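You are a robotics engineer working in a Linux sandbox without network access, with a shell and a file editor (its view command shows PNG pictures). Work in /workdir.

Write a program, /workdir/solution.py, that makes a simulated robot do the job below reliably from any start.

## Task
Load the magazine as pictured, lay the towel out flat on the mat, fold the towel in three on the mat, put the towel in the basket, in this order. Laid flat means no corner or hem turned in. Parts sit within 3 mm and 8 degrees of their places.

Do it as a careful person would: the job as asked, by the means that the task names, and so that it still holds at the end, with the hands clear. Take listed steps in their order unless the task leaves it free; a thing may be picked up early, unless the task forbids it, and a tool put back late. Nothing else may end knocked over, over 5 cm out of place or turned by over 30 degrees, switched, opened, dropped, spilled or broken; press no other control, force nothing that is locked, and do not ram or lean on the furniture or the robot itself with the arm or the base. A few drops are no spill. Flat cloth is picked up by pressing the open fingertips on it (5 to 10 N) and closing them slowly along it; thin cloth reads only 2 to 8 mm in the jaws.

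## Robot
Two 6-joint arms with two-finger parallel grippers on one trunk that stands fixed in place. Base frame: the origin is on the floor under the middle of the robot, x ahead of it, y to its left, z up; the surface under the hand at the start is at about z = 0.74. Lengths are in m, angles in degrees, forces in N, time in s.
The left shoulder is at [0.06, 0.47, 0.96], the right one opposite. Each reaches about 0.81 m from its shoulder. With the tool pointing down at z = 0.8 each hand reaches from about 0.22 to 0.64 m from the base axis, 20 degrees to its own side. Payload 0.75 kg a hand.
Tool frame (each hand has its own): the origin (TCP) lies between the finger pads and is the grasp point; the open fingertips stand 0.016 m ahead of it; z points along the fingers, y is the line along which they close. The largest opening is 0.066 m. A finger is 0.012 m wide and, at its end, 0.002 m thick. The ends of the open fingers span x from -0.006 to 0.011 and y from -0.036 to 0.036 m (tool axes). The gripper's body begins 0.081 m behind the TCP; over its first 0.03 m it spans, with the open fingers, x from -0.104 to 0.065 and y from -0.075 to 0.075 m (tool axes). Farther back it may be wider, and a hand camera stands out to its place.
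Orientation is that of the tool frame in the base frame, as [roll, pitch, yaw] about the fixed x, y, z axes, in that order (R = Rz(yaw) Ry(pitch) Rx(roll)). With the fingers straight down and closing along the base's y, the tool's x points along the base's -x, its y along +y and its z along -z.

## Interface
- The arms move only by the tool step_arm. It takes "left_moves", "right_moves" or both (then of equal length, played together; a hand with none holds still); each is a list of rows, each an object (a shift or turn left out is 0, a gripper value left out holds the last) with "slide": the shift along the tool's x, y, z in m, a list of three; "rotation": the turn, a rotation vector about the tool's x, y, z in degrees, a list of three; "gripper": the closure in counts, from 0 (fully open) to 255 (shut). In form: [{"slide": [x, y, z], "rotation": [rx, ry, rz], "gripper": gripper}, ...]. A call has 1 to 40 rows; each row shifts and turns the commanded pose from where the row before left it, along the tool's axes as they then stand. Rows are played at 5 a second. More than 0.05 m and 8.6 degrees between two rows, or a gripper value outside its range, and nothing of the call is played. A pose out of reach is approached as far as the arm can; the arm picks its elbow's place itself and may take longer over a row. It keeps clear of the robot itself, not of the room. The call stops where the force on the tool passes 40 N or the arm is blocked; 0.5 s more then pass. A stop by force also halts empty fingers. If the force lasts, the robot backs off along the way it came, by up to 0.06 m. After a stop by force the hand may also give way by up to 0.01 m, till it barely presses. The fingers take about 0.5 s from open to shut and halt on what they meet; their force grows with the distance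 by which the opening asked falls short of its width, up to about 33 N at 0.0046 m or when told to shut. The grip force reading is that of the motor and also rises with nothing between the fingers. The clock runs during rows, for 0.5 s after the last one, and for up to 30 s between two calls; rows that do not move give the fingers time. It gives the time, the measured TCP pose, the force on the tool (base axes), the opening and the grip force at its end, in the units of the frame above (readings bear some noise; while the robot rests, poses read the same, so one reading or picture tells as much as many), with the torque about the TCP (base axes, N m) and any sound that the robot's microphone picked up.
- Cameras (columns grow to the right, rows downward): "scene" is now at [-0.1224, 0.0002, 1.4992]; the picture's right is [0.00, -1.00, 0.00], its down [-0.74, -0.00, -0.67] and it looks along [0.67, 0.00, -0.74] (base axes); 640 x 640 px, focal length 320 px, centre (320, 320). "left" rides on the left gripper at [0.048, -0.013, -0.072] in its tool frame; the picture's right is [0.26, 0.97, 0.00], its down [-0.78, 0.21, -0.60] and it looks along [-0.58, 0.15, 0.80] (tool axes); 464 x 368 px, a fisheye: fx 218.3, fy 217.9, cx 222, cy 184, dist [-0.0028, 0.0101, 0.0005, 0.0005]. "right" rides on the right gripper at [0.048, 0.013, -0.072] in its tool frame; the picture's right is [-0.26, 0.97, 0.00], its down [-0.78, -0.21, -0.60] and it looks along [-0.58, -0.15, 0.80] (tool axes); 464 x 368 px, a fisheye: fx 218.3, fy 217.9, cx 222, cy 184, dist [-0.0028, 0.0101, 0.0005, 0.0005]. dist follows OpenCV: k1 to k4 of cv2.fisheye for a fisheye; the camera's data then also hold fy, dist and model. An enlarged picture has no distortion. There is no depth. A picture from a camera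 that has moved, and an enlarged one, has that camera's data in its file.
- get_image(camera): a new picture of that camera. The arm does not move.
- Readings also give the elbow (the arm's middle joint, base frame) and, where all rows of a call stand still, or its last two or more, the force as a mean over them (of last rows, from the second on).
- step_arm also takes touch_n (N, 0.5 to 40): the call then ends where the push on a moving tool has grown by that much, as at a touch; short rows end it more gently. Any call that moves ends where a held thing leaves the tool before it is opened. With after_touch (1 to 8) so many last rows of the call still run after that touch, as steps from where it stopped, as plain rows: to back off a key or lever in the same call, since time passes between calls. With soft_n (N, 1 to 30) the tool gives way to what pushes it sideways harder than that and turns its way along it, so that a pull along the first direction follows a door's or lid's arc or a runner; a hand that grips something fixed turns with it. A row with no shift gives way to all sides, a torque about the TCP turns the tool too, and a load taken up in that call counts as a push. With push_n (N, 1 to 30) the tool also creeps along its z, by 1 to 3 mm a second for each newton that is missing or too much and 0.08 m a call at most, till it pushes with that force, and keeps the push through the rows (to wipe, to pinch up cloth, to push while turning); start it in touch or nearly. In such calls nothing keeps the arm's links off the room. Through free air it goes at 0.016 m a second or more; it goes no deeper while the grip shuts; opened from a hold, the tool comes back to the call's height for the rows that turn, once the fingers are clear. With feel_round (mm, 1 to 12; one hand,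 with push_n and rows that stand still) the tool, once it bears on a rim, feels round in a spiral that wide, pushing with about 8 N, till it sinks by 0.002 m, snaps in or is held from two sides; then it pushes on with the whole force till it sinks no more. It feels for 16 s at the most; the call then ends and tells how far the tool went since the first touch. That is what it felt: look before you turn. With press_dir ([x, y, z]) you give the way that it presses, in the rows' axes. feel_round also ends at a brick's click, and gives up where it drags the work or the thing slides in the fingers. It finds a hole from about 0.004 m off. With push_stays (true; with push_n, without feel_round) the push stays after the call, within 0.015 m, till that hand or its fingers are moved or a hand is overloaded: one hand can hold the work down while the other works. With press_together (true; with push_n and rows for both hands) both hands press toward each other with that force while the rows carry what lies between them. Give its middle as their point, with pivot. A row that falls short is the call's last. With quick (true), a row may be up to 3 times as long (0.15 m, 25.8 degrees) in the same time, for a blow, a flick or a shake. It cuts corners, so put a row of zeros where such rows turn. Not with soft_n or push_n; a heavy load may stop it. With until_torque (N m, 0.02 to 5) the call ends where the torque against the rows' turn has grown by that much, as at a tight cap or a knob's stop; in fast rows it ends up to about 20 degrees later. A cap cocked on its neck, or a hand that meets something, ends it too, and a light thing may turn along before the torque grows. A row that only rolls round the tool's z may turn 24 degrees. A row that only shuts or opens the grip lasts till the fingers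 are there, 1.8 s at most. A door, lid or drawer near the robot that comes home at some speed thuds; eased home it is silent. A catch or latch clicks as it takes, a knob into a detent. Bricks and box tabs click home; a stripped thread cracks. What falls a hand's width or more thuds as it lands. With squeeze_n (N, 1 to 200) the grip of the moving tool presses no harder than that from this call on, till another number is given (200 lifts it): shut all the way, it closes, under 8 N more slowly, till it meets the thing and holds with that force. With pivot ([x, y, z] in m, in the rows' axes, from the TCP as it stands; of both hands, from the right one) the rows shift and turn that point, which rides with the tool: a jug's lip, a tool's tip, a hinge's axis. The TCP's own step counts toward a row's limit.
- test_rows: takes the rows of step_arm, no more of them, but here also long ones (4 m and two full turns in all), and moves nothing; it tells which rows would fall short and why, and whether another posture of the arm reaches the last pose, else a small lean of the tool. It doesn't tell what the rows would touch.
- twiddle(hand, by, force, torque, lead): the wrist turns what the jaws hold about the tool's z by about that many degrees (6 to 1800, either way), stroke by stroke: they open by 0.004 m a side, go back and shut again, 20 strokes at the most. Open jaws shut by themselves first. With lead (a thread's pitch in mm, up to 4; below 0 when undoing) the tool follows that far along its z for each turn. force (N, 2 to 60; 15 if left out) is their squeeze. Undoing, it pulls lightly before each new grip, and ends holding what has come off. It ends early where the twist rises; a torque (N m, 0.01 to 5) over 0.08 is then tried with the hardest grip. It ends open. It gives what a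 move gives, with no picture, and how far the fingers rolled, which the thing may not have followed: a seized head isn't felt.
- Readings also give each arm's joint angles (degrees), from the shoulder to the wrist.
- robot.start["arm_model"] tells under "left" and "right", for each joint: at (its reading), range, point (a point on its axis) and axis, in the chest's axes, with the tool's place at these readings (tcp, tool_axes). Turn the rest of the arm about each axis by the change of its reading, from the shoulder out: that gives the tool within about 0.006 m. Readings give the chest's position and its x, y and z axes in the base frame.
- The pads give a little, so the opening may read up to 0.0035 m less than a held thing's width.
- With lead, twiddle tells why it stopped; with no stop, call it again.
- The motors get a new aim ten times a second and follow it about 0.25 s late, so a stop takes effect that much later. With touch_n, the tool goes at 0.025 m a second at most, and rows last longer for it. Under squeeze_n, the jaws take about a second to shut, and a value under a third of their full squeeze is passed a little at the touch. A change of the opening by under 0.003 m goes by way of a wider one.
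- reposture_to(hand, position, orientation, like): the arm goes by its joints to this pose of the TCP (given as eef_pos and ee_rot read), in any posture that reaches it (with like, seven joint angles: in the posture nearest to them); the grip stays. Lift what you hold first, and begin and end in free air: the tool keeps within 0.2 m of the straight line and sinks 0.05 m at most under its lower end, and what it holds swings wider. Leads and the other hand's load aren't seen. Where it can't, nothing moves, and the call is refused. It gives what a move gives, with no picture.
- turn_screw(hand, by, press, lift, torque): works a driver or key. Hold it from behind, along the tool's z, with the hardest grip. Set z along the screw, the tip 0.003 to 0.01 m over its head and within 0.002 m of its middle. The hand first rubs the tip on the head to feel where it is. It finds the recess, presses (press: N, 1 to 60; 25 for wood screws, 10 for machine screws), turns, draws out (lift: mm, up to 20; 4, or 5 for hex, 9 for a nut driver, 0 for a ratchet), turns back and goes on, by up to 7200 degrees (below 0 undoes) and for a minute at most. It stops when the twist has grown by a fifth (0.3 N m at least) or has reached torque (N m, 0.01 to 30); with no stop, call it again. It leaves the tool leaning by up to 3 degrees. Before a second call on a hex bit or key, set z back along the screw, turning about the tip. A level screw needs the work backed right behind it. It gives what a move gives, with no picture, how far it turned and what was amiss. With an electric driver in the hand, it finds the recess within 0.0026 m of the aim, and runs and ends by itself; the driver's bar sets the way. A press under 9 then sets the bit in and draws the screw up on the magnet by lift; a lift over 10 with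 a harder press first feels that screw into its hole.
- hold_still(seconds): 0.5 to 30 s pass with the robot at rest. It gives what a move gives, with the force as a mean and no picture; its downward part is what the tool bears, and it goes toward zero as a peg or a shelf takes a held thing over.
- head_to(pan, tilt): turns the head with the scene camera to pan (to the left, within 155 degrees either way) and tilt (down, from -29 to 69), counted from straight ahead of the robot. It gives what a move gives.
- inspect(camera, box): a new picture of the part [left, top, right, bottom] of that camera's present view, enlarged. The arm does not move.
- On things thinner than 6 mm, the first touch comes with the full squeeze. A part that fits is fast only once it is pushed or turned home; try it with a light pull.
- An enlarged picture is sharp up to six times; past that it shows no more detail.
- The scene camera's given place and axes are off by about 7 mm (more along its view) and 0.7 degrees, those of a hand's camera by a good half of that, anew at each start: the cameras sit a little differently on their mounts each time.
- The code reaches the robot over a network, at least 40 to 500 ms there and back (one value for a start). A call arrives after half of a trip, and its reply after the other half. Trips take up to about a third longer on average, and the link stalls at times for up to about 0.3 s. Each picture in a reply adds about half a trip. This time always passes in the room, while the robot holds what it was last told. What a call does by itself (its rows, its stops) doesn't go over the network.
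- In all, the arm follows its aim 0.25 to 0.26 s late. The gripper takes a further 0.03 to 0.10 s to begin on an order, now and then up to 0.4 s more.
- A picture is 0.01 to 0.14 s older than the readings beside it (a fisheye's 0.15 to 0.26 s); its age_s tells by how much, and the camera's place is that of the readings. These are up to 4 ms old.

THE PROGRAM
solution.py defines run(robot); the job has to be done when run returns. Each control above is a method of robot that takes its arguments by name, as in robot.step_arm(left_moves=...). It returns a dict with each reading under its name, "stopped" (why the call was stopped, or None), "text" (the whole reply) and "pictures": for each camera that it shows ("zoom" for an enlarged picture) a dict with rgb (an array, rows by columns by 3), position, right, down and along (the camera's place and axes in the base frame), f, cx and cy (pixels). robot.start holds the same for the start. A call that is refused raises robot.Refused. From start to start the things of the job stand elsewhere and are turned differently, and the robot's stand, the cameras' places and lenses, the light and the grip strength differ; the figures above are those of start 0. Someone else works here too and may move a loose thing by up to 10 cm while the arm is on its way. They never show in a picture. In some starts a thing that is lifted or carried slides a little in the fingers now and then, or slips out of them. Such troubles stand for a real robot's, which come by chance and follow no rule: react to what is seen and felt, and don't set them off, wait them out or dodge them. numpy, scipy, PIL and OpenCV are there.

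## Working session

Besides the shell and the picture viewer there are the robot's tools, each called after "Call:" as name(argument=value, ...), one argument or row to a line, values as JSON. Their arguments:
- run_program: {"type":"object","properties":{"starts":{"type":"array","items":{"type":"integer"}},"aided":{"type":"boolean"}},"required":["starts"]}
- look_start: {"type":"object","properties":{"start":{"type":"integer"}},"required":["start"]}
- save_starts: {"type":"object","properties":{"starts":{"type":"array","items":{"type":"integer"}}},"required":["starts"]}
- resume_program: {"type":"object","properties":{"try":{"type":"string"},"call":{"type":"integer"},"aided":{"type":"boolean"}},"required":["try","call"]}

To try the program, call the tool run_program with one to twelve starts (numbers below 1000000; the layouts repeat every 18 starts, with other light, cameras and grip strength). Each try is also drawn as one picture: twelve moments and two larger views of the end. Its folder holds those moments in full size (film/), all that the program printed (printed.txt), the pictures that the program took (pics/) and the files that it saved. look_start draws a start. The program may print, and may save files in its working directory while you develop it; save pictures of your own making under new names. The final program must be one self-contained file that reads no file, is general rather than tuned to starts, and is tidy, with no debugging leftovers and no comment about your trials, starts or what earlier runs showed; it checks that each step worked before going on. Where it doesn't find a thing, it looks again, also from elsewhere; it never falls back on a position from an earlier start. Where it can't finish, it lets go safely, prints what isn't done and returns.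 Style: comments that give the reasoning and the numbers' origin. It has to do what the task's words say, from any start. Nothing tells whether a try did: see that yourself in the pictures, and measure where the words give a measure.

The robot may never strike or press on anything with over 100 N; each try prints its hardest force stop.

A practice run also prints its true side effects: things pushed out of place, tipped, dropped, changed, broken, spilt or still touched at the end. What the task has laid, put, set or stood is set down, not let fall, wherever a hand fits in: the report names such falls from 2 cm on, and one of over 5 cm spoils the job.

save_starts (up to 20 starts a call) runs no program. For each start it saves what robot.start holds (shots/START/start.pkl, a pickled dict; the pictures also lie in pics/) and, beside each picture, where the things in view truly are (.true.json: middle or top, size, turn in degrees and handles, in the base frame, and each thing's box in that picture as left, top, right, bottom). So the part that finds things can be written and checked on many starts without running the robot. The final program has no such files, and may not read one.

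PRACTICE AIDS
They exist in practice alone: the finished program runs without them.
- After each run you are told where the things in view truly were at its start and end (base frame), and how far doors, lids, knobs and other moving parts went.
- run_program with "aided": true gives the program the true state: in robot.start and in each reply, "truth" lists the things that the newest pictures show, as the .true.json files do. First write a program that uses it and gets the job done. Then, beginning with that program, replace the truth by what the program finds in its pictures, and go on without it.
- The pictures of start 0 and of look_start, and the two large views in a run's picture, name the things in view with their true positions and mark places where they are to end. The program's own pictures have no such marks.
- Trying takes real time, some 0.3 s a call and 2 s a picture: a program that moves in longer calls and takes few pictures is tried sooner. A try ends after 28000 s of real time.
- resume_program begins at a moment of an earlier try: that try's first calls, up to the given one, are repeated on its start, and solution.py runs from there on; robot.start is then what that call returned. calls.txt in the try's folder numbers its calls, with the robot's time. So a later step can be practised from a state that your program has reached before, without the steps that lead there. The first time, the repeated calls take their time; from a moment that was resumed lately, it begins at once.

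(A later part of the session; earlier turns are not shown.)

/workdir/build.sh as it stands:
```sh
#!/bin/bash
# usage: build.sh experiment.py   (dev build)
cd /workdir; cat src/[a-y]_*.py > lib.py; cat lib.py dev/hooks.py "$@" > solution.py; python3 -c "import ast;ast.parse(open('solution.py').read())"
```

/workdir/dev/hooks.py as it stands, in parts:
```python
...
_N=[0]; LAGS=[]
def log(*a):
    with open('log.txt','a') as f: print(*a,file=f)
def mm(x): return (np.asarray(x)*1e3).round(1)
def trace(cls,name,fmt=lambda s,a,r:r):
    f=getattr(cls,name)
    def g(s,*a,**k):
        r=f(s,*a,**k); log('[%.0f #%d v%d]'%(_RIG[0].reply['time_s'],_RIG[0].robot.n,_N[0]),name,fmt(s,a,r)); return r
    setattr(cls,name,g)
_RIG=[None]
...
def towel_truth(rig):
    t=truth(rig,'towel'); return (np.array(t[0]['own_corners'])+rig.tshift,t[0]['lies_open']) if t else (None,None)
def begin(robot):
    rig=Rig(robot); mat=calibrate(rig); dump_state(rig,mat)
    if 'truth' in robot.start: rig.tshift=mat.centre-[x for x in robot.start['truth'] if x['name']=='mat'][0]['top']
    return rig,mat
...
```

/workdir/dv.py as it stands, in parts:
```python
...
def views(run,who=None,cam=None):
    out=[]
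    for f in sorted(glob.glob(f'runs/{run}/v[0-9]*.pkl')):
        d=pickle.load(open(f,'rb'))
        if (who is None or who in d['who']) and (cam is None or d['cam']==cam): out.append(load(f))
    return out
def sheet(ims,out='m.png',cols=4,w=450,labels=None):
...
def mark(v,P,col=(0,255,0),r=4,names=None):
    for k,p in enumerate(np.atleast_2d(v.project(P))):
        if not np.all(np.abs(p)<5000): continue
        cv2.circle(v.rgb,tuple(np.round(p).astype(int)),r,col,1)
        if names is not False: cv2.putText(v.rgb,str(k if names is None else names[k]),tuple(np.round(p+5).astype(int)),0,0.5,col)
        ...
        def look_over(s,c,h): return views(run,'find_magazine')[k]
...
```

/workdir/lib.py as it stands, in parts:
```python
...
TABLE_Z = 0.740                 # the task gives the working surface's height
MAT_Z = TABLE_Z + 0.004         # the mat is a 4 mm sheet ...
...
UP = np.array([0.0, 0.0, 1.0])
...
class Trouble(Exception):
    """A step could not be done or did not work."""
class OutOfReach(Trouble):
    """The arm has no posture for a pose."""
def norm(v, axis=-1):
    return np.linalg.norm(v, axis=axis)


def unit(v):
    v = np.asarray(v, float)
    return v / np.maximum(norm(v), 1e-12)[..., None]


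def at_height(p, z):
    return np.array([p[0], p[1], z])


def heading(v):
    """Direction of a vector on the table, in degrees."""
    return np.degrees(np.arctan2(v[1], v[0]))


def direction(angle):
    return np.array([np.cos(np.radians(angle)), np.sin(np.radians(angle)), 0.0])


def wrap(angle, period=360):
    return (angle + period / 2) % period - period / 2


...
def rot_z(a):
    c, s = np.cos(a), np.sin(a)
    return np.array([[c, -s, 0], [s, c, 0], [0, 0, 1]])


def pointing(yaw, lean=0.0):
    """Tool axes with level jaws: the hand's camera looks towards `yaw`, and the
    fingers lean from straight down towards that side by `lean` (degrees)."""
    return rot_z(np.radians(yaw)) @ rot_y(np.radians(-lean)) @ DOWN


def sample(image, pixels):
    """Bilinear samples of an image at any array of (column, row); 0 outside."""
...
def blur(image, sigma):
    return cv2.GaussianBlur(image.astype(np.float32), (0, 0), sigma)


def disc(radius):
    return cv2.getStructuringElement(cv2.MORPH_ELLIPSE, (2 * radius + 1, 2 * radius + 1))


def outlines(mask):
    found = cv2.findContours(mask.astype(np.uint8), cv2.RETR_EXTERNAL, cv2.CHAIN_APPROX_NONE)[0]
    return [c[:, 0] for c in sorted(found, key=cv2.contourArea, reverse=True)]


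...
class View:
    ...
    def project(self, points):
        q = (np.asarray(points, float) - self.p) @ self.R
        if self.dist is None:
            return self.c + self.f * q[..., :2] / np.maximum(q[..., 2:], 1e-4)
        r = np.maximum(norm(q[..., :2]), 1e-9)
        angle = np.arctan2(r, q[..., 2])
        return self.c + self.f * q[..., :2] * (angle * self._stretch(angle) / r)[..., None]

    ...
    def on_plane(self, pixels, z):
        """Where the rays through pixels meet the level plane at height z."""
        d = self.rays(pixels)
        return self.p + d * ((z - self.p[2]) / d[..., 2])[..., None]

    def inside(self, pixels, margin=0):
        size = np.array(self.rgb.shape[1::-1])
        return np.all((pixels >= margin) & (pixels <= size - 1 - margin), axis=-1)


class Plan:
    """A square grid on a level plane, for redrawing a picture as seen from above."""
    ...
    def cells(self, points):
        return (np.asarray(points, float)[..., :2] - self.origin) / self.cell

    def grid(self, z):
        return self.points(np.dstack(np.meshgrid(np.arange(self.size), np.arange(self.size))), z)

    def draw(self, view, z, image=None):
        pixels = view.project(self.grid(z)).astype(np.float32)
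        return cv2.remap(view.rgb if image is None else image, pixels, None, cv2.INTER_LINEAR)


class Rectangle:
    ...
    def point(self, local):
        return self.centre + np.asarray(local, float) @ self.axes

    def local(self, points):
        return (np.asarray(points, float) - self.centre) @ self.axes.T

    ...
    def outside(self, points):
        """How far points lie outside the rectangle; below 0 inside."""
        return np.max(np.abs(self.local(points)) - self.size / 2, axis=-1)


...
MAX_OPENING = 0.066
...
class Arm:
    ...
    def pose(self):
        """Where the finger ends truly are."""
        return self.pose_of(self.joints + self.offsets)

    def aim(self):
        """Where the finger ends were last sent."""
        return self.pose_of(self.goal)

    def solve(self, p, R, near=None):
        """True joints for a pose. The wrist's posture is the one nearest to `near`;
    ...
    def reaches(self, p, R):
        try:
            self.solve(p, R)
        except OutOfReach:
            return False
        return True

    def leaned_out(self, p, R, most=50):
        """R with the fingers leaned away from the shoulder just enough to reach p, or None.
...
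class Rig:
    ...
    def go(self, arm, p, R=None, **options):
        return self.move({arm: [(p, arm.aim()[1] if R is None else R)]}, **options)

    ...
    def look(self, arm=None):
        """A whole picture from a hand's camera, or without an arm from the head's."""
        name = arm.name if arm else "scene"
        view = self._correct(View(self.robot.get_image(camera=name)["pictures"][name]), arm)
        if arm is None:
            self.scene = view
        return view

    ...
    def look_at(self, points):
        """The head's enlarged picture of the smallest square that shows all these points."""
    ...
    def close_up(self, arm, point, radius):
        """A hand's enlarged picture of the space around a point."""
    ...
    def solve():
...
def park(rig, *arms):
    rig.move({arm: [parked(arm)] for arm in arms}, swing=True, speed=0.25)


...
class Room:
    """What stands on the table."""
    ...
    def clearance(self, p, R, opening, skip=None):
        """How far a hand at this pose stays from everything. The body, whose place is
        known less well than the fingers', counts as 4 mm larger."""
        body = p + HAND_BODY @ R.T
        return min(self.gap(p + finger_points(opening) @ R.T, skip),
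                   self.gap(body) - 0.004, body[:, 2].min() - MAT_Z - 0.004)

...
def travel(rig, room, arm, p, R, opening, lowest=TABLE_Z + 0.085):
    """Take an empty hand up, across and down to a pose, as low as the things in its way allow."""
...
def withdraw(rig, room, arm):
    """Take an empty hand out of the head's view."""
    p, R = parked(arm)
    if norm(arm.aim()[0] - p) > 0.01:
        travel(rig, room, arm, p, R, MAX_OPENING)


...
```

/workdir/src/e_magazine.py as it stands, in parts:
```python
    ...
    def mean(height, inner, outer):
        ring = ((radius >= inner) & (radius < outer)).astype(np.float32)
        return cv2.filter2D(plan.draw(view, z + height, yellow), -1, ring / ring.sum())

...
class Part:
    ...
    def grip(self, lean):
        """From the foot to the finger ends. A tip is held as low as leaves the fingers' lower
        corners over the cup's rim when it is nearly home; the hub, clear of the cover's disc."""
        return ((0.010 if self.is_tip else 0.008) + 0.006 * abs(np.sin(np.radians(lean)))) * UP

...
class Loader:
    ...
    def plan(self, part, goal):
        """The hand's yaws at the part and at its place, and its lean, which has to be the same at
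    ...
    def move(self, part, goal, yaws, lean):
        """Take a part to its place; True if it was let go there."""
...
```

View /workdir/m.png

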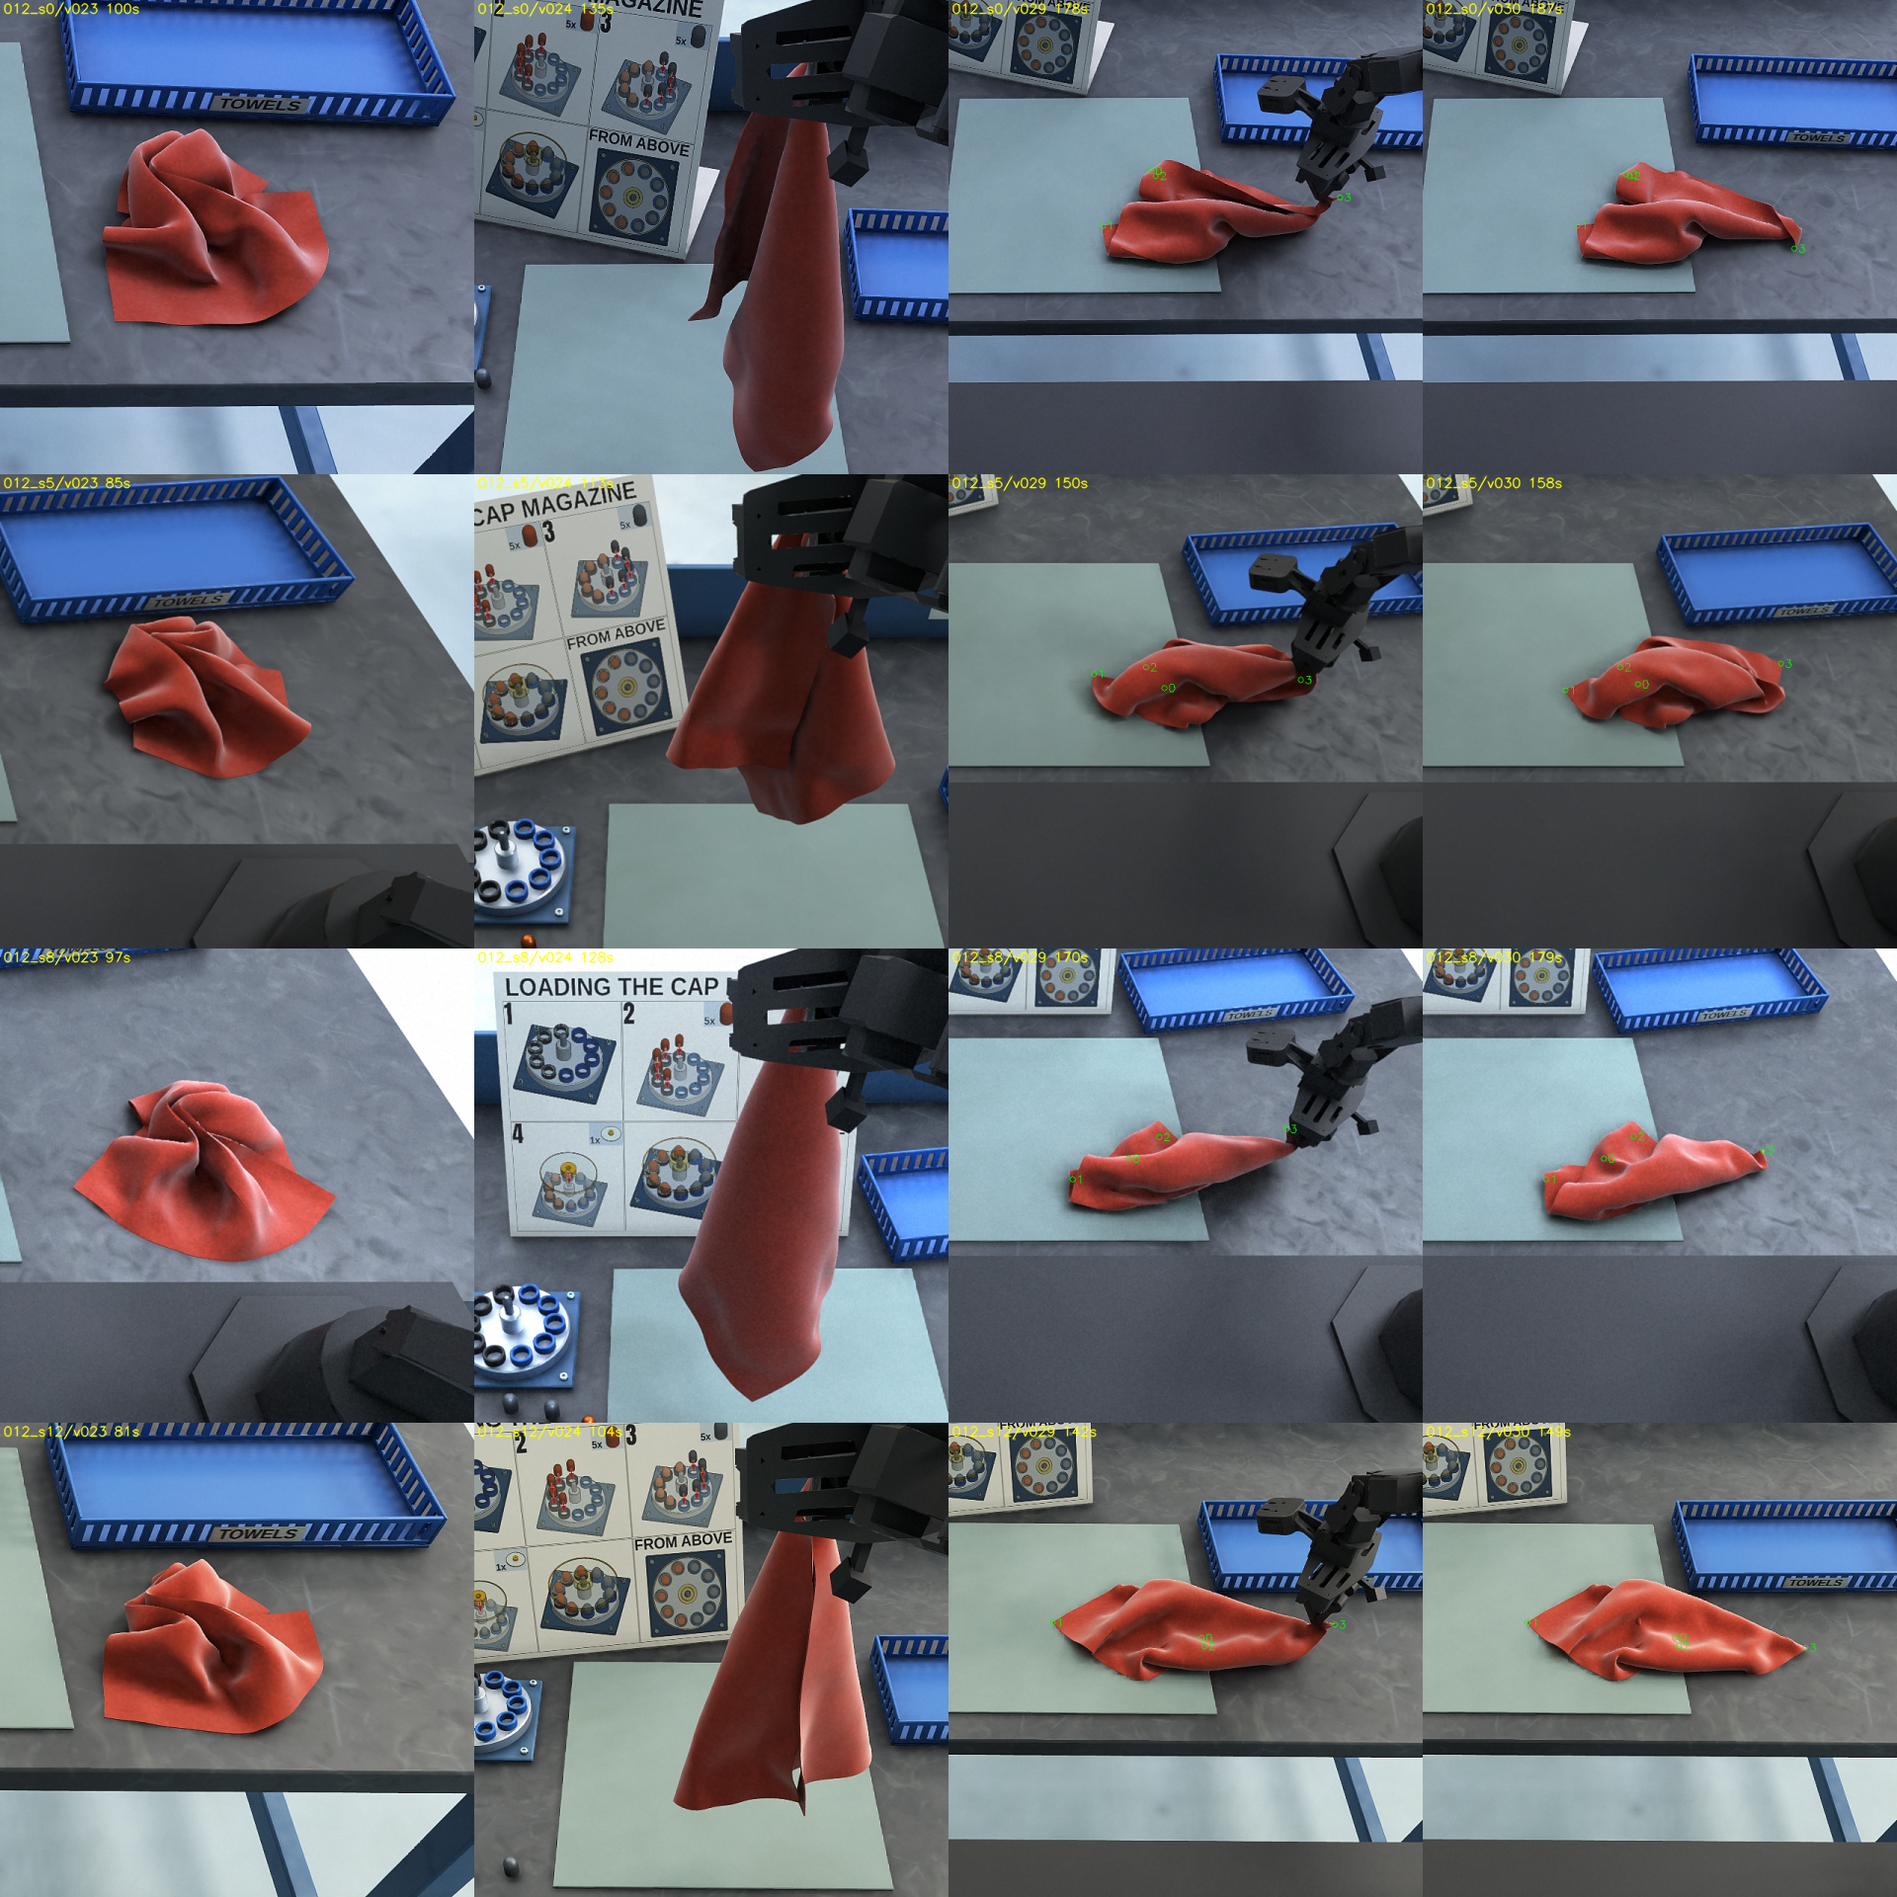

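```bash
cd /workdir; cat > src/f_towel.py <<'E'


# ----------------------------------------------------------------------------
# Seeing the towel
# ----------------------------------------------------------------------------

TOWEL_SIDE = 0.30               # measured on the mat, laid flat
CLOTH_Z = MAT_Z + 0.002


def redness(rgb):
    r, g, b = np.moveaxis(blur(rgb, 0.7), -1, 0)
    return (r - np.maximum(g, b)) / (r + 25)


class Corner:
    """A point of the towel's outline: its angle, and the two legs with their straight lengths."""

    def __init__(self, outline, index):
        self.point, self.legs, self.lengths = outline[index], [], []
        ahead = np.roll(outline, -index, 0)
        middles = []
        for side in (ahead[:330], ahead[::-1][:330]):
            # A line through the 25 mm next to the tip, extended as far as it stays within 2.5 mm.
            length = 29
            for _ in range(3):
                middle = side[4:length].mean(0)
                leg = np.linalg.svd(side[4:length] - middle, full_matrices=False)[2][0]
                leg *= np.sign(leg @ (side[length - 1] - side[0]))
                off = np.abs(np.cross(leg, side[4:] - middle)[:, 2]) > 0.0025
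                straight = 4 + (off.argmax() if off.any() else len(off))
                length = max(straight, 29)
            middles.append(middle)
            self.legs.append(leg)
            self.lengths.append(straight * 0.001)
        self.angle = np.degrees(np.arccos(np.clip(self.legs[0] @ self.legs[1], -1, 1)))
        self.inward = unit(self.legs[0] + self.legs[1])

    def is_square(self, leg=0.03):
        return abs(self.angle - 90) < 14 and min(self.lengths) >= leg


class Cloth:
    """The towel's outline on the table, as one picture shows it: a point every millimetre."""

    def __init__(self, view, centre, half):
        self.plan = plan = Plan(centre, half, 0.001)
        self.top = plan.draw(view, CLOTH_Z)
        red = cv2.morphologyEx((plan.draw(view, CLOTH_Z, redness(view.rgb)) > 0.2).astype(np.uint8), cv2.MORPH_OPEN, disc(1))
        found = outlines(red)
        self.area = cv2.contourArea(found[0]) * plan.cell ** 2 if found else 0
        if self.area < 0.0004:
            raise Trouble("the towel is not in sight")
        self.mask = cv2.fillPoly(np.zeros_like(red), found[:1], 1)
        self.centre = plan.points(np.argwhere(self.mask).mean(0)[::-1], CLOTH_Z)
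        points = plan.points(ndimage.gaussian_filter1d(found[0].astype(float), 1.2, axis=0, mode="wrap"), CLOTH_Z)
        way = np.r_[0, np.cumsum(norm(np.diff(points, axis=0)))]
        self.outline = np.array([np.interp(np.arange(0, way[-1], 0.001), way, c) for c in points.T]).T
        # Corners are the sharpest outward bends, judged over 12 mm to either side.
        before, after = (unit(np.roll(self.outline, k, 0) - self.outline) for k in (12, -12))
        bend = np.sum(before * after, 1) - 2 * (self.depth(self.outline + 0.006 * unit(before + after)) < 0)
        peaks = (bend > np.cos(np.radians(140))) & (bend == ndimage.maximum_filter1d(bend, 25, mode="wrap"))
        seen = view.inside(view.project(self.outline), 6) & (np.abs(self.outline - centre)[:, :2].max(1) < half - 0.005)
        self.corners = [Corner(self.outline, k) for k in np.flatnonzero(peaks & seen)]

    def depth(self, points):
        """How far points lie inside the outline; below 0 outside."""
        signed = ndimage.distance_transform_edt(self.mask) - ndimage.distance_transform_edt(1 - self.mask)
        return sample((signed * self.plan.cell).astype(np.float32), self.plan.cells(points))

    def unevenness(self, point, radius):
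        """The spread of brightness on the cloth round a point. Flat cloth is evenly lit."""
        inner = cv2.erode(self.mask, disc(4)) > 0
        near = inner & (norm(self.plan.grid(CLOTH_Z) - at_height(point, CLOTH_Z)) < radius)
        return np.log(blur(self.top[..., 0], 1.5)[near] + 10).std() if near.sum() > 20 else 1.0

    def farthest(self, measure):
        """The corner at the outline's greatest value of a measure."""
        index = int(np.argmax(measure(self.outline)))
        near = [corner for corner in self.corners if norm(corner.point - self.outline[index]) < 0.012]
        return near[0] if near else Corner(self.outline, index)


# ----------------------------------------------------------------------------
# Handling the towel
# ----------------------------------------------------------------------------

PINCH = 0.034                   # the opening that a pinch starts from


class Hands:
    """Pinching, carrying and laying cloth."""

    def __init__(self, rig, room):
        self.rig, self.room, self.mat = rig, room, room.mat
        self.left, self.right = rig.arms

    def surface(self, p):
        return at_height(p, MAT_Z if self.mat.outside(p) < 0 else TABLE_Z)

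    def see(self, centre=None, half=0.42):
        """The towel as the head sees it."""
        centre = self.mat.centre + [0, -0.12, 0] if centre is None else centre
        rough = Cloth(self.rig.look_over(centre, half), centre, half + 0.2)
        low, high = rough.outline.min(0), rough.outline.max(0)
        centre, half = (low + high) / 2, (high - low).max() / 2 + 0.03
        return Cloth(self.rig.look_over(centre, half), centre, half + 0.02)

    def stance(self, arm, p, closing, slack=0, opening=PINCH):
        """Tool axes for level jaws that close along the heading `closing`, give or take `slack`
        degrees, as upright as reach and room allow; None if there are none."""
        outward, options = heading(p - arm.shoulder), []
        for lean in range(0, 49, 4):
            for off in range(-slack, slack + 1, 15):
                for yaw in (closing + off + 90, closing + off - 90):
                    for sign in (1, -1):
                        options.append((lean + 0.3 * abs(off) + 0.15 * abs(wrap(yaw - outward)), yaw, sign * lean))
        for _, yaw, lean in sorted(options):
            R = pointing(yaw, lean)
            if (all(arm.reaches(p + step, R) for step in (0.01 * direction(outward), 0.05 * UP))
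                    and abs(arm.solve(p, R)[4]) > np.radians(8) and self.room.clearance(p, R, opening) > 0.004):
                return R
        return None

    def holds(self, arm):
        """Thin cloth reads 2 to 8 mm in the jaws, and empty jaws 0."""
        return 0.0008 < arm.opening < 0.016

    def hover(self, arm, p, R, opening=PINCH):
        """Bring an empty hand over a place and look at the cloth there."""
        travel(self.rig, self.room, arm, p + 0.05 * UP, R, MAX_OPENING, TABLE_Z + 0.11)
        return Cloth(self.rig.close_up(arm, p, 0.085), p, 0.075)

    def pinch(self, arm, p, R, opening=PINCH):
        """Pinch the cloth at p from above it, and lift it 2 cm."""
        rig, p = self.rig, self.surface(p) + (0.004 + 0.006 * norm(R[:2, 2])) * UP
        rig.go(arm, p + 0.012 * UP, R, speed=0.08, opening=opening)
        rig.go(arm, p, speed=0.03)
        rig.pinch([arm], press_dir=(arm.tcp[1].T @ -UP).tolist())
        rig.go(arm, p + 0.02 * UP, R, speed=0.06, rest=1)
        return self.holds(arm)

    def in_corner(self, corner, R, opening=PINCH):
        """The place for a pinch that has both finger ends just inside a corner."""
        if abs(corner.angle - 90) > 25:
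            return corner.point + (0.008 + opening / 2) * corner.inward
        return corner.point + sum((abs(leg @ R[:, 1]) * opening / 2 + 0.007) * leg for leg in corner.legs)

    def take_corner(self, arm, corner, closing=None, slack=90):
        closing = heading(corner.inward) if closing is None else closing
        R = self.stance(arm, self.surface(corner.point + 0.025 * corner.inward), closing, slack)
        if R is None:
            return False
        cloth = self.hover(arm, self.in_corner(corner, R), R)
        near = [c for c in cloth.corners if norm(c.point - corner.point) < 0.025 and c.inward @ corner.inward > 0.7]
        corner = min(near, key=lambda c: norm(c.point - corner.point), default=corner)
        return self.pinch(arm, self.in_corner(corner, R), R)

    def let_go(self, *arms):
        """Set the held cloth down, open the fingers on it, and rise."""
        rig = self.rig
        rig.move({arm: [(self.surface(arm.aim()[0]) + 0.006 * UP, arm.aim()[1])] for arm in arms}, speed=0.05)
        rig.grip(arms, PINCH, rows=4, rest=1)
        above = {arm: [(arm.aim()[0] + 0.05 * UP, arm.aim()[1])] for arm in arms}
        if rig.move(above, speed=0.08):
            rig.move(above, speed=0.08)

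    def reaching(self, arm, p, lean=0, twist=0):
        """A pose at p with the fingers leaning away from the shoulder, at least by `lean`."""
        R = arm.leaned_out(p, pointing(heading(p - arm.shoulder), lean) @ rot_z(np.radians(twist)), 100 - lean)
        if R is None:
            raise OutOfReach("the %s arm cannot hold the towel there" % arm.name)
        return p, R

    def trail(self, arm, end_y, twist=0):
        """Let the towel hang from one hand, then lay it along the front of the table while
        moving to that hand's side. The corner farthest from the grip ends up trailing."""
        rig, lane = self.rig, self.mat.centre[0] - 0.11
        p = arm.aim()[0]
        rig.move({arm: [self.reaching(arm, at_height(p, TABLE_Z + 0.15))]}, speed=0.15, swing=True)
        span = min(0.50, abs(end_y - arm.shoulder[1] + arm.side * np.sqrt(0.76 ** 2 - (lane - arm.shoulder[0]) ** 2)))
        path = [self.reaching(arm, np.array([lane, end_y - arm.side * span * (1 - np.sin(a)), TABLE_Z + 0.025 + 0.40 * np.cos(a)]),
                              int(55 * np.cos(a)), twist) for a in np.radians([0, 15, 30, 45, 60, 75, 90])]
        rig.move({arm: [self.reaching(arm, np.array([lane + 0.05, (p[1] + path[0][0][1]) / 2, TABLE_Z + 0.44]), 55), path[0]]},
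                 speed=0.2, swing=True, rest=4)
        rig.move({arm: path[1:]}, speed=0.15)

    def spread(self, middle, width, drop, far=0.20):
        """With the towel in both hands, `width` apart: let it hang, then lay it towards the
        robot so that the hands end on either side of `middle`."""
        rig, (ahead, across) = self.rig, self.mat.axes
        span = self.mat.local(self.mat.centre + far * ahead - middle + self.mat.centre)[0]

        def poses(forward, height, lean):
            return {arm: self.reaching(arm, at_height(middle + forward * ahead + arm.side * width / 2 * across, MAT_Z + height), lean)
                    for arm in rig.arms}

        def through(stages, **options):
            rig.move({arm: [stage[arm] for stage in stages] for arm in rig.arms}, **options)

        through([{arm: self.reaching(arm, at_height(arm.aim()[0], TABLE_Z + 0.12)) for arm in rig.arms}], speed=0.12)
        through([poses(0.08, drop + 0.10, 30)], speed=0.15, rest=3)
        rig.look_at([middle + [0.08, 0.25, drop + 0.15], middle + [0.08, -0.25, 0]])
        while True:
            try:
                stages = [poses(span * (1 - np.sin(a)), 0.02 + drop * np.cos(a), 0) for a in np.radians([0, 15, 30, 45, 60, 75, 90])]
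                break
            except OutOfReach:
                span -= 0.01
        through(stages[:1], speed=0.15, rest=4)
        through(stages[1:], speed=0.12)
E
cat > dev/tr_tow.py <<'E'
def tt(tag=''):
    rig=_RIG[0]; c,o=towel_truth(rig)
    log('[%.0f #%d v%d]'%(rig.reply['time_s'],rig.robot.n,_N[0]),tag,'truth',None if c is None else ((c-[0,0,0.744])*1000).round().astype(int).tolist(),o)
def cs(c): return '(%d,%d) %d° %d/%d'%(*c.point[:2]*1e3,c.angle,*np.array(c.lengths)*1e3)
trace(Hands,'pinch',lambda s,a,r:(a[0].name,mm(a[1][:2]),int(heading(a[2][:,1])),int(np.degrees(np.arccos(-a[2][2,2]))),r,a[0].opening))
def _see(s,a,r):
    tt(); return 'area %.2f'%(r.area/0.09),[cs(c)+' u%.2f'%r.unevenness(c.point,0.04) for c in r.corners]
trace(Hands,'see',_see)
E
cat > dev/e16.py <<'E'
def main(robot):
    rig,mat=begin(robot); rig.look(); room=Room(rig,mat); H=Hands(rig,room); L,Rr=rig.arms
    cl=H.see()
    for c in sorted(cl.corners,key=lambda c:abs(c.angle-90)/100+3*cl.unevenness(c.point,0.04)-3*min(min(c.lengths),0.05)):
        if H.take_corner(Rr,c): break
    H.trail(Rr,-0.37); cl=H.see()
    c=cl.farthest(lambda o:norm(o-Rr.aim()[0])); log('tip',cs(c),norm(c.point-Rr.pose()[0]))
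    H.let_go(Rr); withdraw(rig,room,Rr)
    if not H.take_corner(L,c): return print('no A')
    for twist in (0,-60,60):
        H.trail(L,0.36,twist); cl=H.see(mat.centre*[1,0,1]+[0,0.1,0])
        c=cl.farthest(lambda o:norm(o-L.aim()[0])); log('tip',cs(c),norm(c.point-L.pose()[0]))
        if c.is_square(0.05): break
    k=int(np.argmax(c.lengths)); q=min(c.lengths[k]-0.015,0.08); q=max(q,0.05)
    p=c.point+q*c.legs[k]+0.008*c.legs[1-k]
    R=H.stance(Rr,H.surface(p),heading(c.legs[k]),15); H.hover(Rr,p,R)
    if not H.pinch(Rr,p,R): return print('no Q')
    d=norm((L.pose()[0]-Rr.pose()[0])[:2]); log('AQ',d)
    H.spread(mat.point([-0.16,-0.03]),d,0.24,0.14); H.let_go(Rr); withdraw(rig,room,Rr)
    cl=H.see(); c=cl.farthest(lambda o:o[:,0]); log('B',cs(c),norm(c.point-L.pose()[0]))
    k=int(np.argmax([l[1] for l in c.legs]))
    if not H.take_corner(Rr,c,heading(c.legs[k]),30): return print('no B')
    H.spread(mat.point([-0.145,0.0]),0.245,0.30); H.see()
    H.let_go(L,Rr); park(rig,L,Rr); H.see()
E
./build.sh dev/tr_tow.py dev/e16.py; cat > t1.py <<'E'
from dv import *
import time
ims=[]
for s in (0,5,8,12):
    V=views(f'012_start{s}',None,'scene')
    for v in (V[-6],V[-1]):
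        c=v.on_plane(np.array([320,320.]),0.744); t=time.time(); cl=Cloth(v,c,0.3); print(round(time.time()-t,2),round(cl.area/.09,2),['%d° %d/%d u%.2f'%(k.angle,*np.array(k.lengths)*1e3,cl.unevenness(k.point,0.04)) for k in cl.corners])
        mark(v,np.array([k.point for k in cl.corners])); ims.append(v)
sheet(ims,cols=4,w=400)
E
python3 t1.py
```

```text
0.1 0.35 ['89° 101/103 u0.03', '125° 32/101 u0.35', '167° 51/4 u0.19', '154° 4/46 u0.11', '93° 50/27 u0.06', '146° 4/45 u0.26', '156° 4/43 u0.15', '85° 75/42 u0.06']
0.07 0.34 ['89° 4/32 u0.26', '98° 52/49 u0.24', '101° 28/51 u0.12', '106° 41/50 u0.03', '147° 103/29 u0.04', '158° 30/140 u0.26', '113° 32/28 u0.28']
0.09 0.29 ['101° 62/28 u0.32', '98° 31/79 u0.43', '126° 99/28 u0.31', '136° 67/98 u0.12', '152° 4/70 u0.16', '152° 68/4 u0.17', '110° 54/29 u0.05']
0.07 0.35 ['85° 46/49 u0.10', '96° 45/42 u0.03']
0.08 0.37 ['85° 79/41 u0.06', '92° 89/73 u0.04', '101° 54/35 u0.22', '171° 28/4 u0.24', '135° 49/26 u0.25', '138° 4/49 u0.13', '138° 44/28 u0.10']
0.07 0.29 ['105° 198/31 u0.14', '177° 61/4 u0.26', '96° 63/68 u0.19', '113° 49/59 u0.12', '90° 52/70 u0.05', '92° 32/4 u0.15']
0.09 0.31 ['86° 90/121 u0.05', '126° 27/92 u0.23', '132° 40/36 u0.22', '157° 4/38 u0.11', '99° 61/4 u0.09', '138° 4/56 u0.27', '59° 46/30 u0.15', '77° 71/37 u0.04']
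0.07 0.47 ['75° 83/34 u0.13', '141° 4/54 u0.29', '86° 128/54 u0.02', '134° 41/120 u0.20']
```

Call:
run_program(
  starts=[0,2,5,8,12,11],
  aided=true,
)

```text
start 0: the program ran to its end; ended at 152 s after 69 calls; force stops 0; side effects: none; picture: runs/016_start0/film.png
truly, at the start (base frame, m): plain weld tip middle [0.448, 0.213, 0.751], turned 18.0 degrees; plain weld tip middle [0.493, 0.367, 0.751], turned -99.0 degrees; plain weld tip middle [0.407, 0.33, 0.751], turned 72.0 degrees; plain weld tip middle [0.455, 0.5, 0.751], turned 86.0 degrees; plain weld tip middle [0.417, 0.292, 0.751], turned 19.0 degrees; coated weld tip middle [0.507, 0.185, 0.751], turned -117.0 degrees; coated weld tip middle [0.344, 0.35, 0.751], turned -109.0 degrees; coated weld tip middle [0.396, 0.485, 0.751], turned -16.0 degrees; coated weld tip middle [0.432, 0.372, 0.751], turned 55.0 degrees; coated weld tip middle [0.478, 0.319, 0.751], turned 169.0 degrees; magazine cover middle [0.62, 0.415, 0.75], turned 9.0 degrees; towel middle [0.464, -0.33, 0.759], its own corners [[0.489, -0.303, 0.741], [0.511, -0.411, 0.741], [0.496, -0.441, 0.748], [0.361, -0.245, 0.741]], 35% lying open; mat top [0.52, -0.025, 0.744], turned -90.0 degrees; basket top [0.672, -0.422, 0.744], turned -93.0 degrees
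truly, at the end (base frame, m): plain weld tip middle [0.448, 0.213, 0.751], turned 18.0 degrees; plain weld tip middle [0.493, 0.367, 0.751], turned -99.0 degrees; plain weld tip middle [0.407, 0.33, 0.751], turned 72.0 degrees; plain weld tip middle [0.455, 0.5, 0.751], turned 86.0 degrees; plain weld tip middle [0.417, 0.292, 0.751], turned 19.0 degrees; coated weld tip middle [0.507, 0.185, 0.751], turned -117.0 degrees; coated weld tip middle [0.344, 0.35, 0.751], turned -109.0 degrees; coated weld tip middle [0.396, 0.485, 0.751], turned -16.0 degrees; coated weld tip middle [0.432, 0.372, 0.751], turned 55.0 degrees; coated weld tip middle [0.478, 0.319, 0.751], turned 169.0 degrees; magazine cover middle [0.62, 0.415, 0.75], turned 9.0 degrees; towel middle [0.427, -0.27, 0.755], its own corners [[0.515, -0.306, 0.741], [0.417, -0.142, 0.746], [0.403, -0.301, 0.741], [0.405, -0.351, 0.759]], 33% lying open; mat top [0.52, -0.025, 0.744], turned -90.0 degrees; basket top [0.672, -0.422, 0.744], turned -93.0 degrees
no A
wall 202

start 2: the program ran to its end; ended at 131 s after 79 calls; force stops 0; side effects: none; picture: runs/016_start2/film.png
truly, at the start (base frame, m): plain weld tip middle [0.353, 0.07, 0.751], turned 127.0 degrees; plain weld tip middle [0.391, 0.183, 0.751], turned -98.0 degrees; plain weld tip middle [0.344, 0.342, 0.751], turned -110.0 degrees; plain weld tip middle [0.34, 0.113, 0.751], turned 18.0 degrees; plain weld tip middle [0.462, 0.268, 0.751], turned 86.0 degrees; coated weld tip middle [0.299, 0.155, 0.751], turned 98.0 degrees; coated weld tip middle [0.442, 0.042, 0.751], turned -164.0 degrees; coated weld tip middle [0.31, 0.06, 0.751], turned -6.0 degrees; coated weld tip middle [0.344, 0.159,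 0.751], turned 90.0 degrees; coated weld tip middle [0.615, 0.192, 0.751], turned 85.0 degrees; magazine cover middle [0.57, 0.309, 0.75], turned 13.0 degrees; towel middle [0.374, -0.55, 0.758], its own corners [[0.44, -0.538, 0.741], [0.385, -0.653, 0.742], [0.353, -0.672, 0.768], [0.353, -0.489, 0.741]], 34% lying open; mat top [0.47, -0.175, 0.744], turned -90.0 degrees; basket top [0.651, -0.55, 0.744], turned -95.0 degrees
truly, at the end (base frame, m): plain weld tip middle [0.353, 0.07, 0.751], turned 127.0 degrees; plain weld tip middle [0.391, 0.183, 0.751], turned -98.0 degrees; plain weld tip middle [0.344, 0.342, 0.751], turned -110.0 degrees; plain weld tip middle [0.34, 0.113, 0.751], turned 18.0 degrees; plain weld tip middle [0.462, 0.268, 0.751], turned 86.0 degrees; coated weld tip middle [0.299, 0.155, 0.751], turned 98.0 degrees; coated weld tip middle [0.442, 0.042, 0.751], turned -164.0 degrees; coated weld tip middle [0.31, 0.06, 0.751], turned -6.0 degrees; coated weld tip middle [0.344, 0.159, 0.751], turned 90.0 degrees; magazine cover middle [0.57, 0.309, 0.75], turned 13.0 degrees; towel middle [0.357, -0.28, 0.759], its own corners [[0.421, -0.327, 0.745], [0.361, -0.2, 0.746], [0.368, -0.247, 0.745], [0.335, -0.332, 0.781]], 28% lying open; mat top [0.47, -0.175, 0.744], turned -90.0 degrees; basket top [0.651, -0.55, 0.744], turned -95.0 degrees
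no A
wall 178

start 5: the program ran to its end; ended at 147 s after 77 calls; force stops 0; side effects: none; picture: runs/016_start5/film.png
truly, at the start (base frame, m): plain weld tip middle [0.389, 0.132, 0.751], turned -145.0 degrees; plain weld tip middle [0.304, 0.164, 0.751], turned 139.0 degrees; plain weld tip middle [0.282, 0.103, 0.751], turned 98.0 degrees; plain weld tip middle [0.272, 0.254, 0.751], turned -67.0 degrees; plain weld tip middle [0.345, 0.191, 0.751], turned 173.0 degrees; coated weld tip middle [0.348, 0.143, 0.751], turned -19.0 degrees; coated weld tip middle [0.336, 0.352, 0.751], turned 48.0 degrees; coated weld tip middle [0.281, 0.217, 0.751], turned 81.0 degrees; coated weld tip middle [0.283, 0.3, 0.751], turned -116.0 degrees; coated weld tip middle [0.33, 0.309, 0.751], turned 51.0 degrees; magazine cover middle [0.489, 0.378, 0.75], turned -173.0 degrees; towel middle [0.385, -0.507, 0.76], its own corners [[0.385, -0.482, 0.741], [0.403, -0.596, 0.741], [0.406, -0.61, 0.743], [0.316, -0.433, 0.745]], 29% lying open; mat top [0.42, -0.125, 0.744], turned -90.0 degrees; basket top [0.564, -0.529, 0.744], turned -85.0 degrees
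truly, at the end (base frame, m): plain weld tip middle [0.389, 0.132, 0.751], turned -145.0 degrees; plain weld tip middle [0.304, 0.164, 0.751], turned 139.0 degrees; plain weld tip middle [0.282, 0.103, 0.751], turned 98.0 degrees; plain weld tip middle [0.272, 0.254, 0.751], turned -67.0 degrees; coated weld tip middle [0.348, 0.143, 0.751], turned -19.0 degrees; coated weld tip middle [0.281, 0.217, 0.751], turned 81.0 degrees; magazine cover middle [0.489, 0.378, 0.75], turned -173.0 degrees; towel middle [0.258, -0.263, 0.752], its own corners [[0.304, -0.088, 0.75], [0.242, -0.188, 0.754], [0.332, -0.381, 0.741], [0.291, -0.324, 0.741]], 38% lying open; mat top [0.42, -0.125, 0.744], turned -90.0 degrees; basket top [0.564, -0.529, 0.744], turned -85.0 degrees
no A
wall 190

start 8: the program crashed; ended at 182 s after 82 calls; force stops 0; side effects: mg towel is still touched; picture: runs/016_start8/film.png
truly, at the start (base frame, m): plain weld tip middle [0.367, 0.072, 0.751], turned 4.0 degrees; plain weld tip middle [0.26, 0.442, 0.751], turned 58.0 degrees; plain weld tip middle [0.288, 0.188, 0.751], turned 12.0 degrees; plain weld tip middle [0.293, 0.254, 0.751], turned 110.0 degrees; plain weld tip middle [0.279, 0.098, 0.751], turned 110.0 degrees; coated weld tip middle [0.268, 0.358, 0.751], turned 131.0 degrees; coated weld tip middle [0.434, 0.419, 0.751], turned 133.0 degrees; coated weld tip middle [0.396, 0.156, 0.751], turned -138.0 degrees; coated weld tip middle [0.388, 0.112, 0.751], turned -144.0 degrees; coated weld tip middle [0.25, 0.145, 0.751], turned -117.0 degrees; magazine cover middle [0.601, 0.309, 0.75], turned -152.0 degrees; towel middle [0.351, -0.501, 0.759], its own corners [[0.407, -0.472, 0.741], [0.331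, -0.597, 0.741], [0.306, -0.621, 0.747], [0.32, -0.372, 0.743]], 35% lying open; mat top [0.42, -0.125, 0.744], turned -90.0 degrees; basket top [0.715, -0.447, 0.744], turned -82.0 degrees
truly, at the end (base frame, m): plain weld tip middle [0.367, 0.072, 0.751], turned 4.0 degrees; plain weld tip middle [0.26, 0.442, 0.751], turned 58.0 degrees; plain weld tip middle [0.279, 0.098, 0.751], turned 110.0 degrees; coated weld tip middle [0.396, 0.156, 0.751], turned -138.0 degrees; coated weld tip middle [0.388, 0.112, 0.751], turned -144.0 degrees; coated weld tip middle [0.25, 0.145, 0.751], turned -117.0 degrees; magazine cover middle [0.601, 0.309, 0.75], turned -152.0 degrees; towel middle [0.306, 0.293, 0.758], its own corners [[0.343, 0.33, 0.743], [0.279, 0.376, 0.756], [0.335, 0.334, 0.741], [0.288, 0.145, 0.741]], 33% lying open; mat top [0.42, -0.125, 0.744], turned -90.0 degrees; basket top [0.715, -0.447, 0.744], turned -82.0 degrees
wall 242
Traceback (most recent call last):
  File "solution.py", line 1681, in run
    try: main(robot)
         ~~~~^^^^^^^
  File "solution.py", line 1740, in main
    R=H.stance(Rr,H.surface(p),heading(c.legs[k]),15); H.hover(Rr,p,R)
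                                                       ~~~~~~~^^^^^^^^
  File "solution.py", line 1548, in hover
    travel(self.rig, self.room, arm, p + 0.05 * UP, R, MAX_OPENING, TABLE_Z + 0.11)
    ~~~~~~^^^^^^^^^^^^^^^^^^^^^^^^^^^^^^^^^^^^^^^^^^^^^^^^^^^^^^^^^^^^^^^^^^^^^^^^^
  File "solution.py", line 1027, in travel
    ends = [(up, arm.leaned_out(up, R0)), (over, arm.leaned_out(over, R))]
                                                 ~~~~~~~~~~~~~~^^^^^^^^^
  File "solution.py", line 321, in leaned_out
    leaned = turn(np.radians(lean) * np.cross(outward, UP)) @ R
             ~~~~~~~~~~~~~~~~~~~~~~~~~~~~~~~~~~~~~~~~~~~~~~~^~~
ValueError: matmul: Input operand 1 does not have enough dimensions (has 0, gufunc core with signature (n?,k),(k,m?)->(n?,m?) requires 1)

start 12: the program ran to its end; ended at 123 s after 69 calls; force stops 0; side effects: none; picture: runs/016_start12/film.png
truly, at the start (base frame, m): plain weld tip middle [0.592, 0.374, 0.751], turned -171.0 degrees; plain weld tip middle [0.618, 0.328, 0.751], turned 44.0 degrees; plain weld tip middle [0.461, 0.468, 0.751], turned 170.0 degrees; plain weld tip middle [0.562, 0.465, 0.751], turned 171.0 degrees; plain weld tip middle [0.515, 0.436, 0.751], turned 6.0 degrees; coated weld tip middle [0.436, 0.27, 0.751], turned 121.0 degrees; coated weld tip middle [0.478, 0.231, 0.751], turned -17.0 degrees; coated weld tip middle [0.412, 0.15, 0.751], turned -105.0 degrees; coated weld tip middle [0.428, 0.228, 0.751], turned -52.0 degrees; coated weld tip middle [0.45, 0.352, 0.751], turned -47.0 degrees; magazine cover middle [0.699, 0.447, 0.75], turned -59.0 degrees; towel middle [0.484, -0.377, 0.758], its own corners [[0.477, -0.354, 0.741], [0.525, -0.459, 0.741], [0.521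, -0.489, 0.747], [0.403, -0.283, 0.741]], 32% lying open; mat top [0.57, -0.075, 0.744], turned -90.0 degrees; basket top [0.686, -0.462, 0.744], turned -89.0 degrees
truly, at the end (base frame, m): plain weld tip middle [0.592, 0.374, 0.751], turned -171.0 degrees; plain weld tip middle [0.618, 0.328, 0.751], turned 44.0 degrees; plain weld tip middle [0.461, 0.468, 0.751], turned 170.0 degrees; plain weld tip middle [0.562, 0.465, 0.751], turned 171.0 degrees; plain weld tip middle [0.515, 0.436, 0.751], turned 6.0 degrees; coated weld tip middle [0.436, 0.27, 0.751], turned 121.0 degrees; coated weld tip middle [0.478, 0.231, 0.751], turned -17.0 degrees; coated weld tip middle [0.412, 0.15, 0.751], turned -105.0 degrees; coated weld tip middle [0.428, 0.228, 0.751], turned -52.0 degrees; coated weld tip middle [0.45, 0.352, 0.751], turned -47.0 degrees; magazine cover middle [0.699, 0.447, 0.75], turned -59.0 degrees; towel middle [0.458, -0.286, 0.753], its own corners [[0.508, -0.244, 0.749], [0.445, -0.159, 0.746], [0.447, -0.215, 0.748], [0.453, -0.351, 0.768]], 26% lying open; mat top [0.57, -0.075, 0.744], turned -90.0 degrees; basket top [0.686, -0.462, 0.744], turned -89.0 degrees
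no A
wall 163

start 11: the program crashed; ended at 178 s after 92 calls; force stops 0; side effects: mg towel is still touched; picture: runs/016_start11/film.png
truly, at the start (base frame, m): plain weld tip middle [0.37, 0.199, 0.751], turned -57.0 degrees; plain weld tip middle [0.412, 0.217, 0.751], turned 79.0 degrees; plain weld tip middle [0.235, 0.23, 0.751], turned 74.0 degrees; plain weld tip middle [0.359, 0.452, 0.751], turned -42.0 degrees; plain weld tip middle [0.58, 0.264, 0.751], turned 52.0 degrees; coated weld tip middle [0.451, 0.344, 0.751], turned -42.0 degrees; coated weld tip middle [0.362, 0.283, 0.751], turned -54.0 degrees; coated weld tip middle [0.337, 0.566, 0.751], turned -60.0 degrees; coated weld tip middle [0.29, 0.21, 0.751], turned -107.0 degrees; coated weld tip middle [0.393, 0.41, 0.751], turned -45.0 degrees; magazine cover middle [0.558, 0.476, 0.75], turned -10.0 degrees; towel middle [0.375, -0.376, 0.757], its own corners [[0.398, -0.369, 0.741], [0.386, -0.491, 0.741], [0.31, -0.486, 0.741], [0.34, -0.285, 0.741]], 37% lying open; mat top [0.42, -0.025, 0.744], turned -90.0 degrees; basket top [0.617, -0.42, 0.744], turned -66.0 degrees; basket middle [0.617, -0.42, 0.76], turned -66.0 degrees
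truly, at the end (base frame, m): plain weld tip middle [0.37, 0.199, 0.751], turned -57.0 degrees; plain weld tip middle [0.412, 0.217, 0.751], turned 79.0 degrees; plain weld tip middle [0.235, 0.23, 0.751], turned 74.0 degrees; plain weld tip middle [0.359, 0.452, 0.751], turned -42.0 degrees; coated weld tip middle [0.362, 0.283, 0.751], turned -54.0 degrees; coated weld tip middle [0.337, 0.566, 0.751], turned -60.0 degrees; coated weld tip middle [0.29, 0.21, 0.751], turned -107.0 degrees; magazine cover middle [0.558, 0.476, 0.75], turned -10.0 degrees; towel middle [0.312, 0.328, 0.754], its own corners [[0.365, 0.284, 0.769], [0.266, 0.211, 0.741], [0.308, 0.346, 0.741], [0.316, 0.391, 0.759]], 29% lying open; mat top [0.42, -0.025, 0.744], turned -90.0 degrees; basket top [0.617, -0.42, 0.744], turned -66.0 degrees
wall 321
Traceback (most recent call last):
  File "solution.py", line 1681, in run
    try: main(robot)
         ~~~~^^^^^^^
  File "solution.py", line 1740, in main
    R=H.stance(Rr,H.surface(p),heading(c.legs[k]),15); H.hover(Rr,p,R)
                                                       ~~~~~~~^^^^^^^^
  File "solution.py", line 1548, in hover
    travel(self.rig, self.room, arm, p + 0.05 * UP, R, MAX_OPENING, TABLE_Z + 0.11)
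    ~~~~~~^^^^^^^^^^^^^^^^^^^^^^^^^^^^^^^^^^^^^^^^^^^^^^^^^^^^^^^^^^^^^^^^^^^^^^^^^
  File "solution.py", line 1027, in travel
    ends = [(up, arm.leaned_out(up, R0)), (over, arm.leaned_out(over, R))]
                                                 ~~~~~~~~~~~~~~^^^^^^^^^
  File "solution.py", line 321, in leaned_out
    leaned = turn(np.radians(lean) * np.cross(outward, UP)) @ R
             ~~~~~~~~~~~~~~~~~~~~~~~~~~~~~~~~~~~~~~~~~~~~~~~^~~
ValueError: matmul: Input operand 1 does not have enough dimensions (has 0, gufunc core with signature (n?,k),(k,m?)->(n?,m?) requires 1)
```

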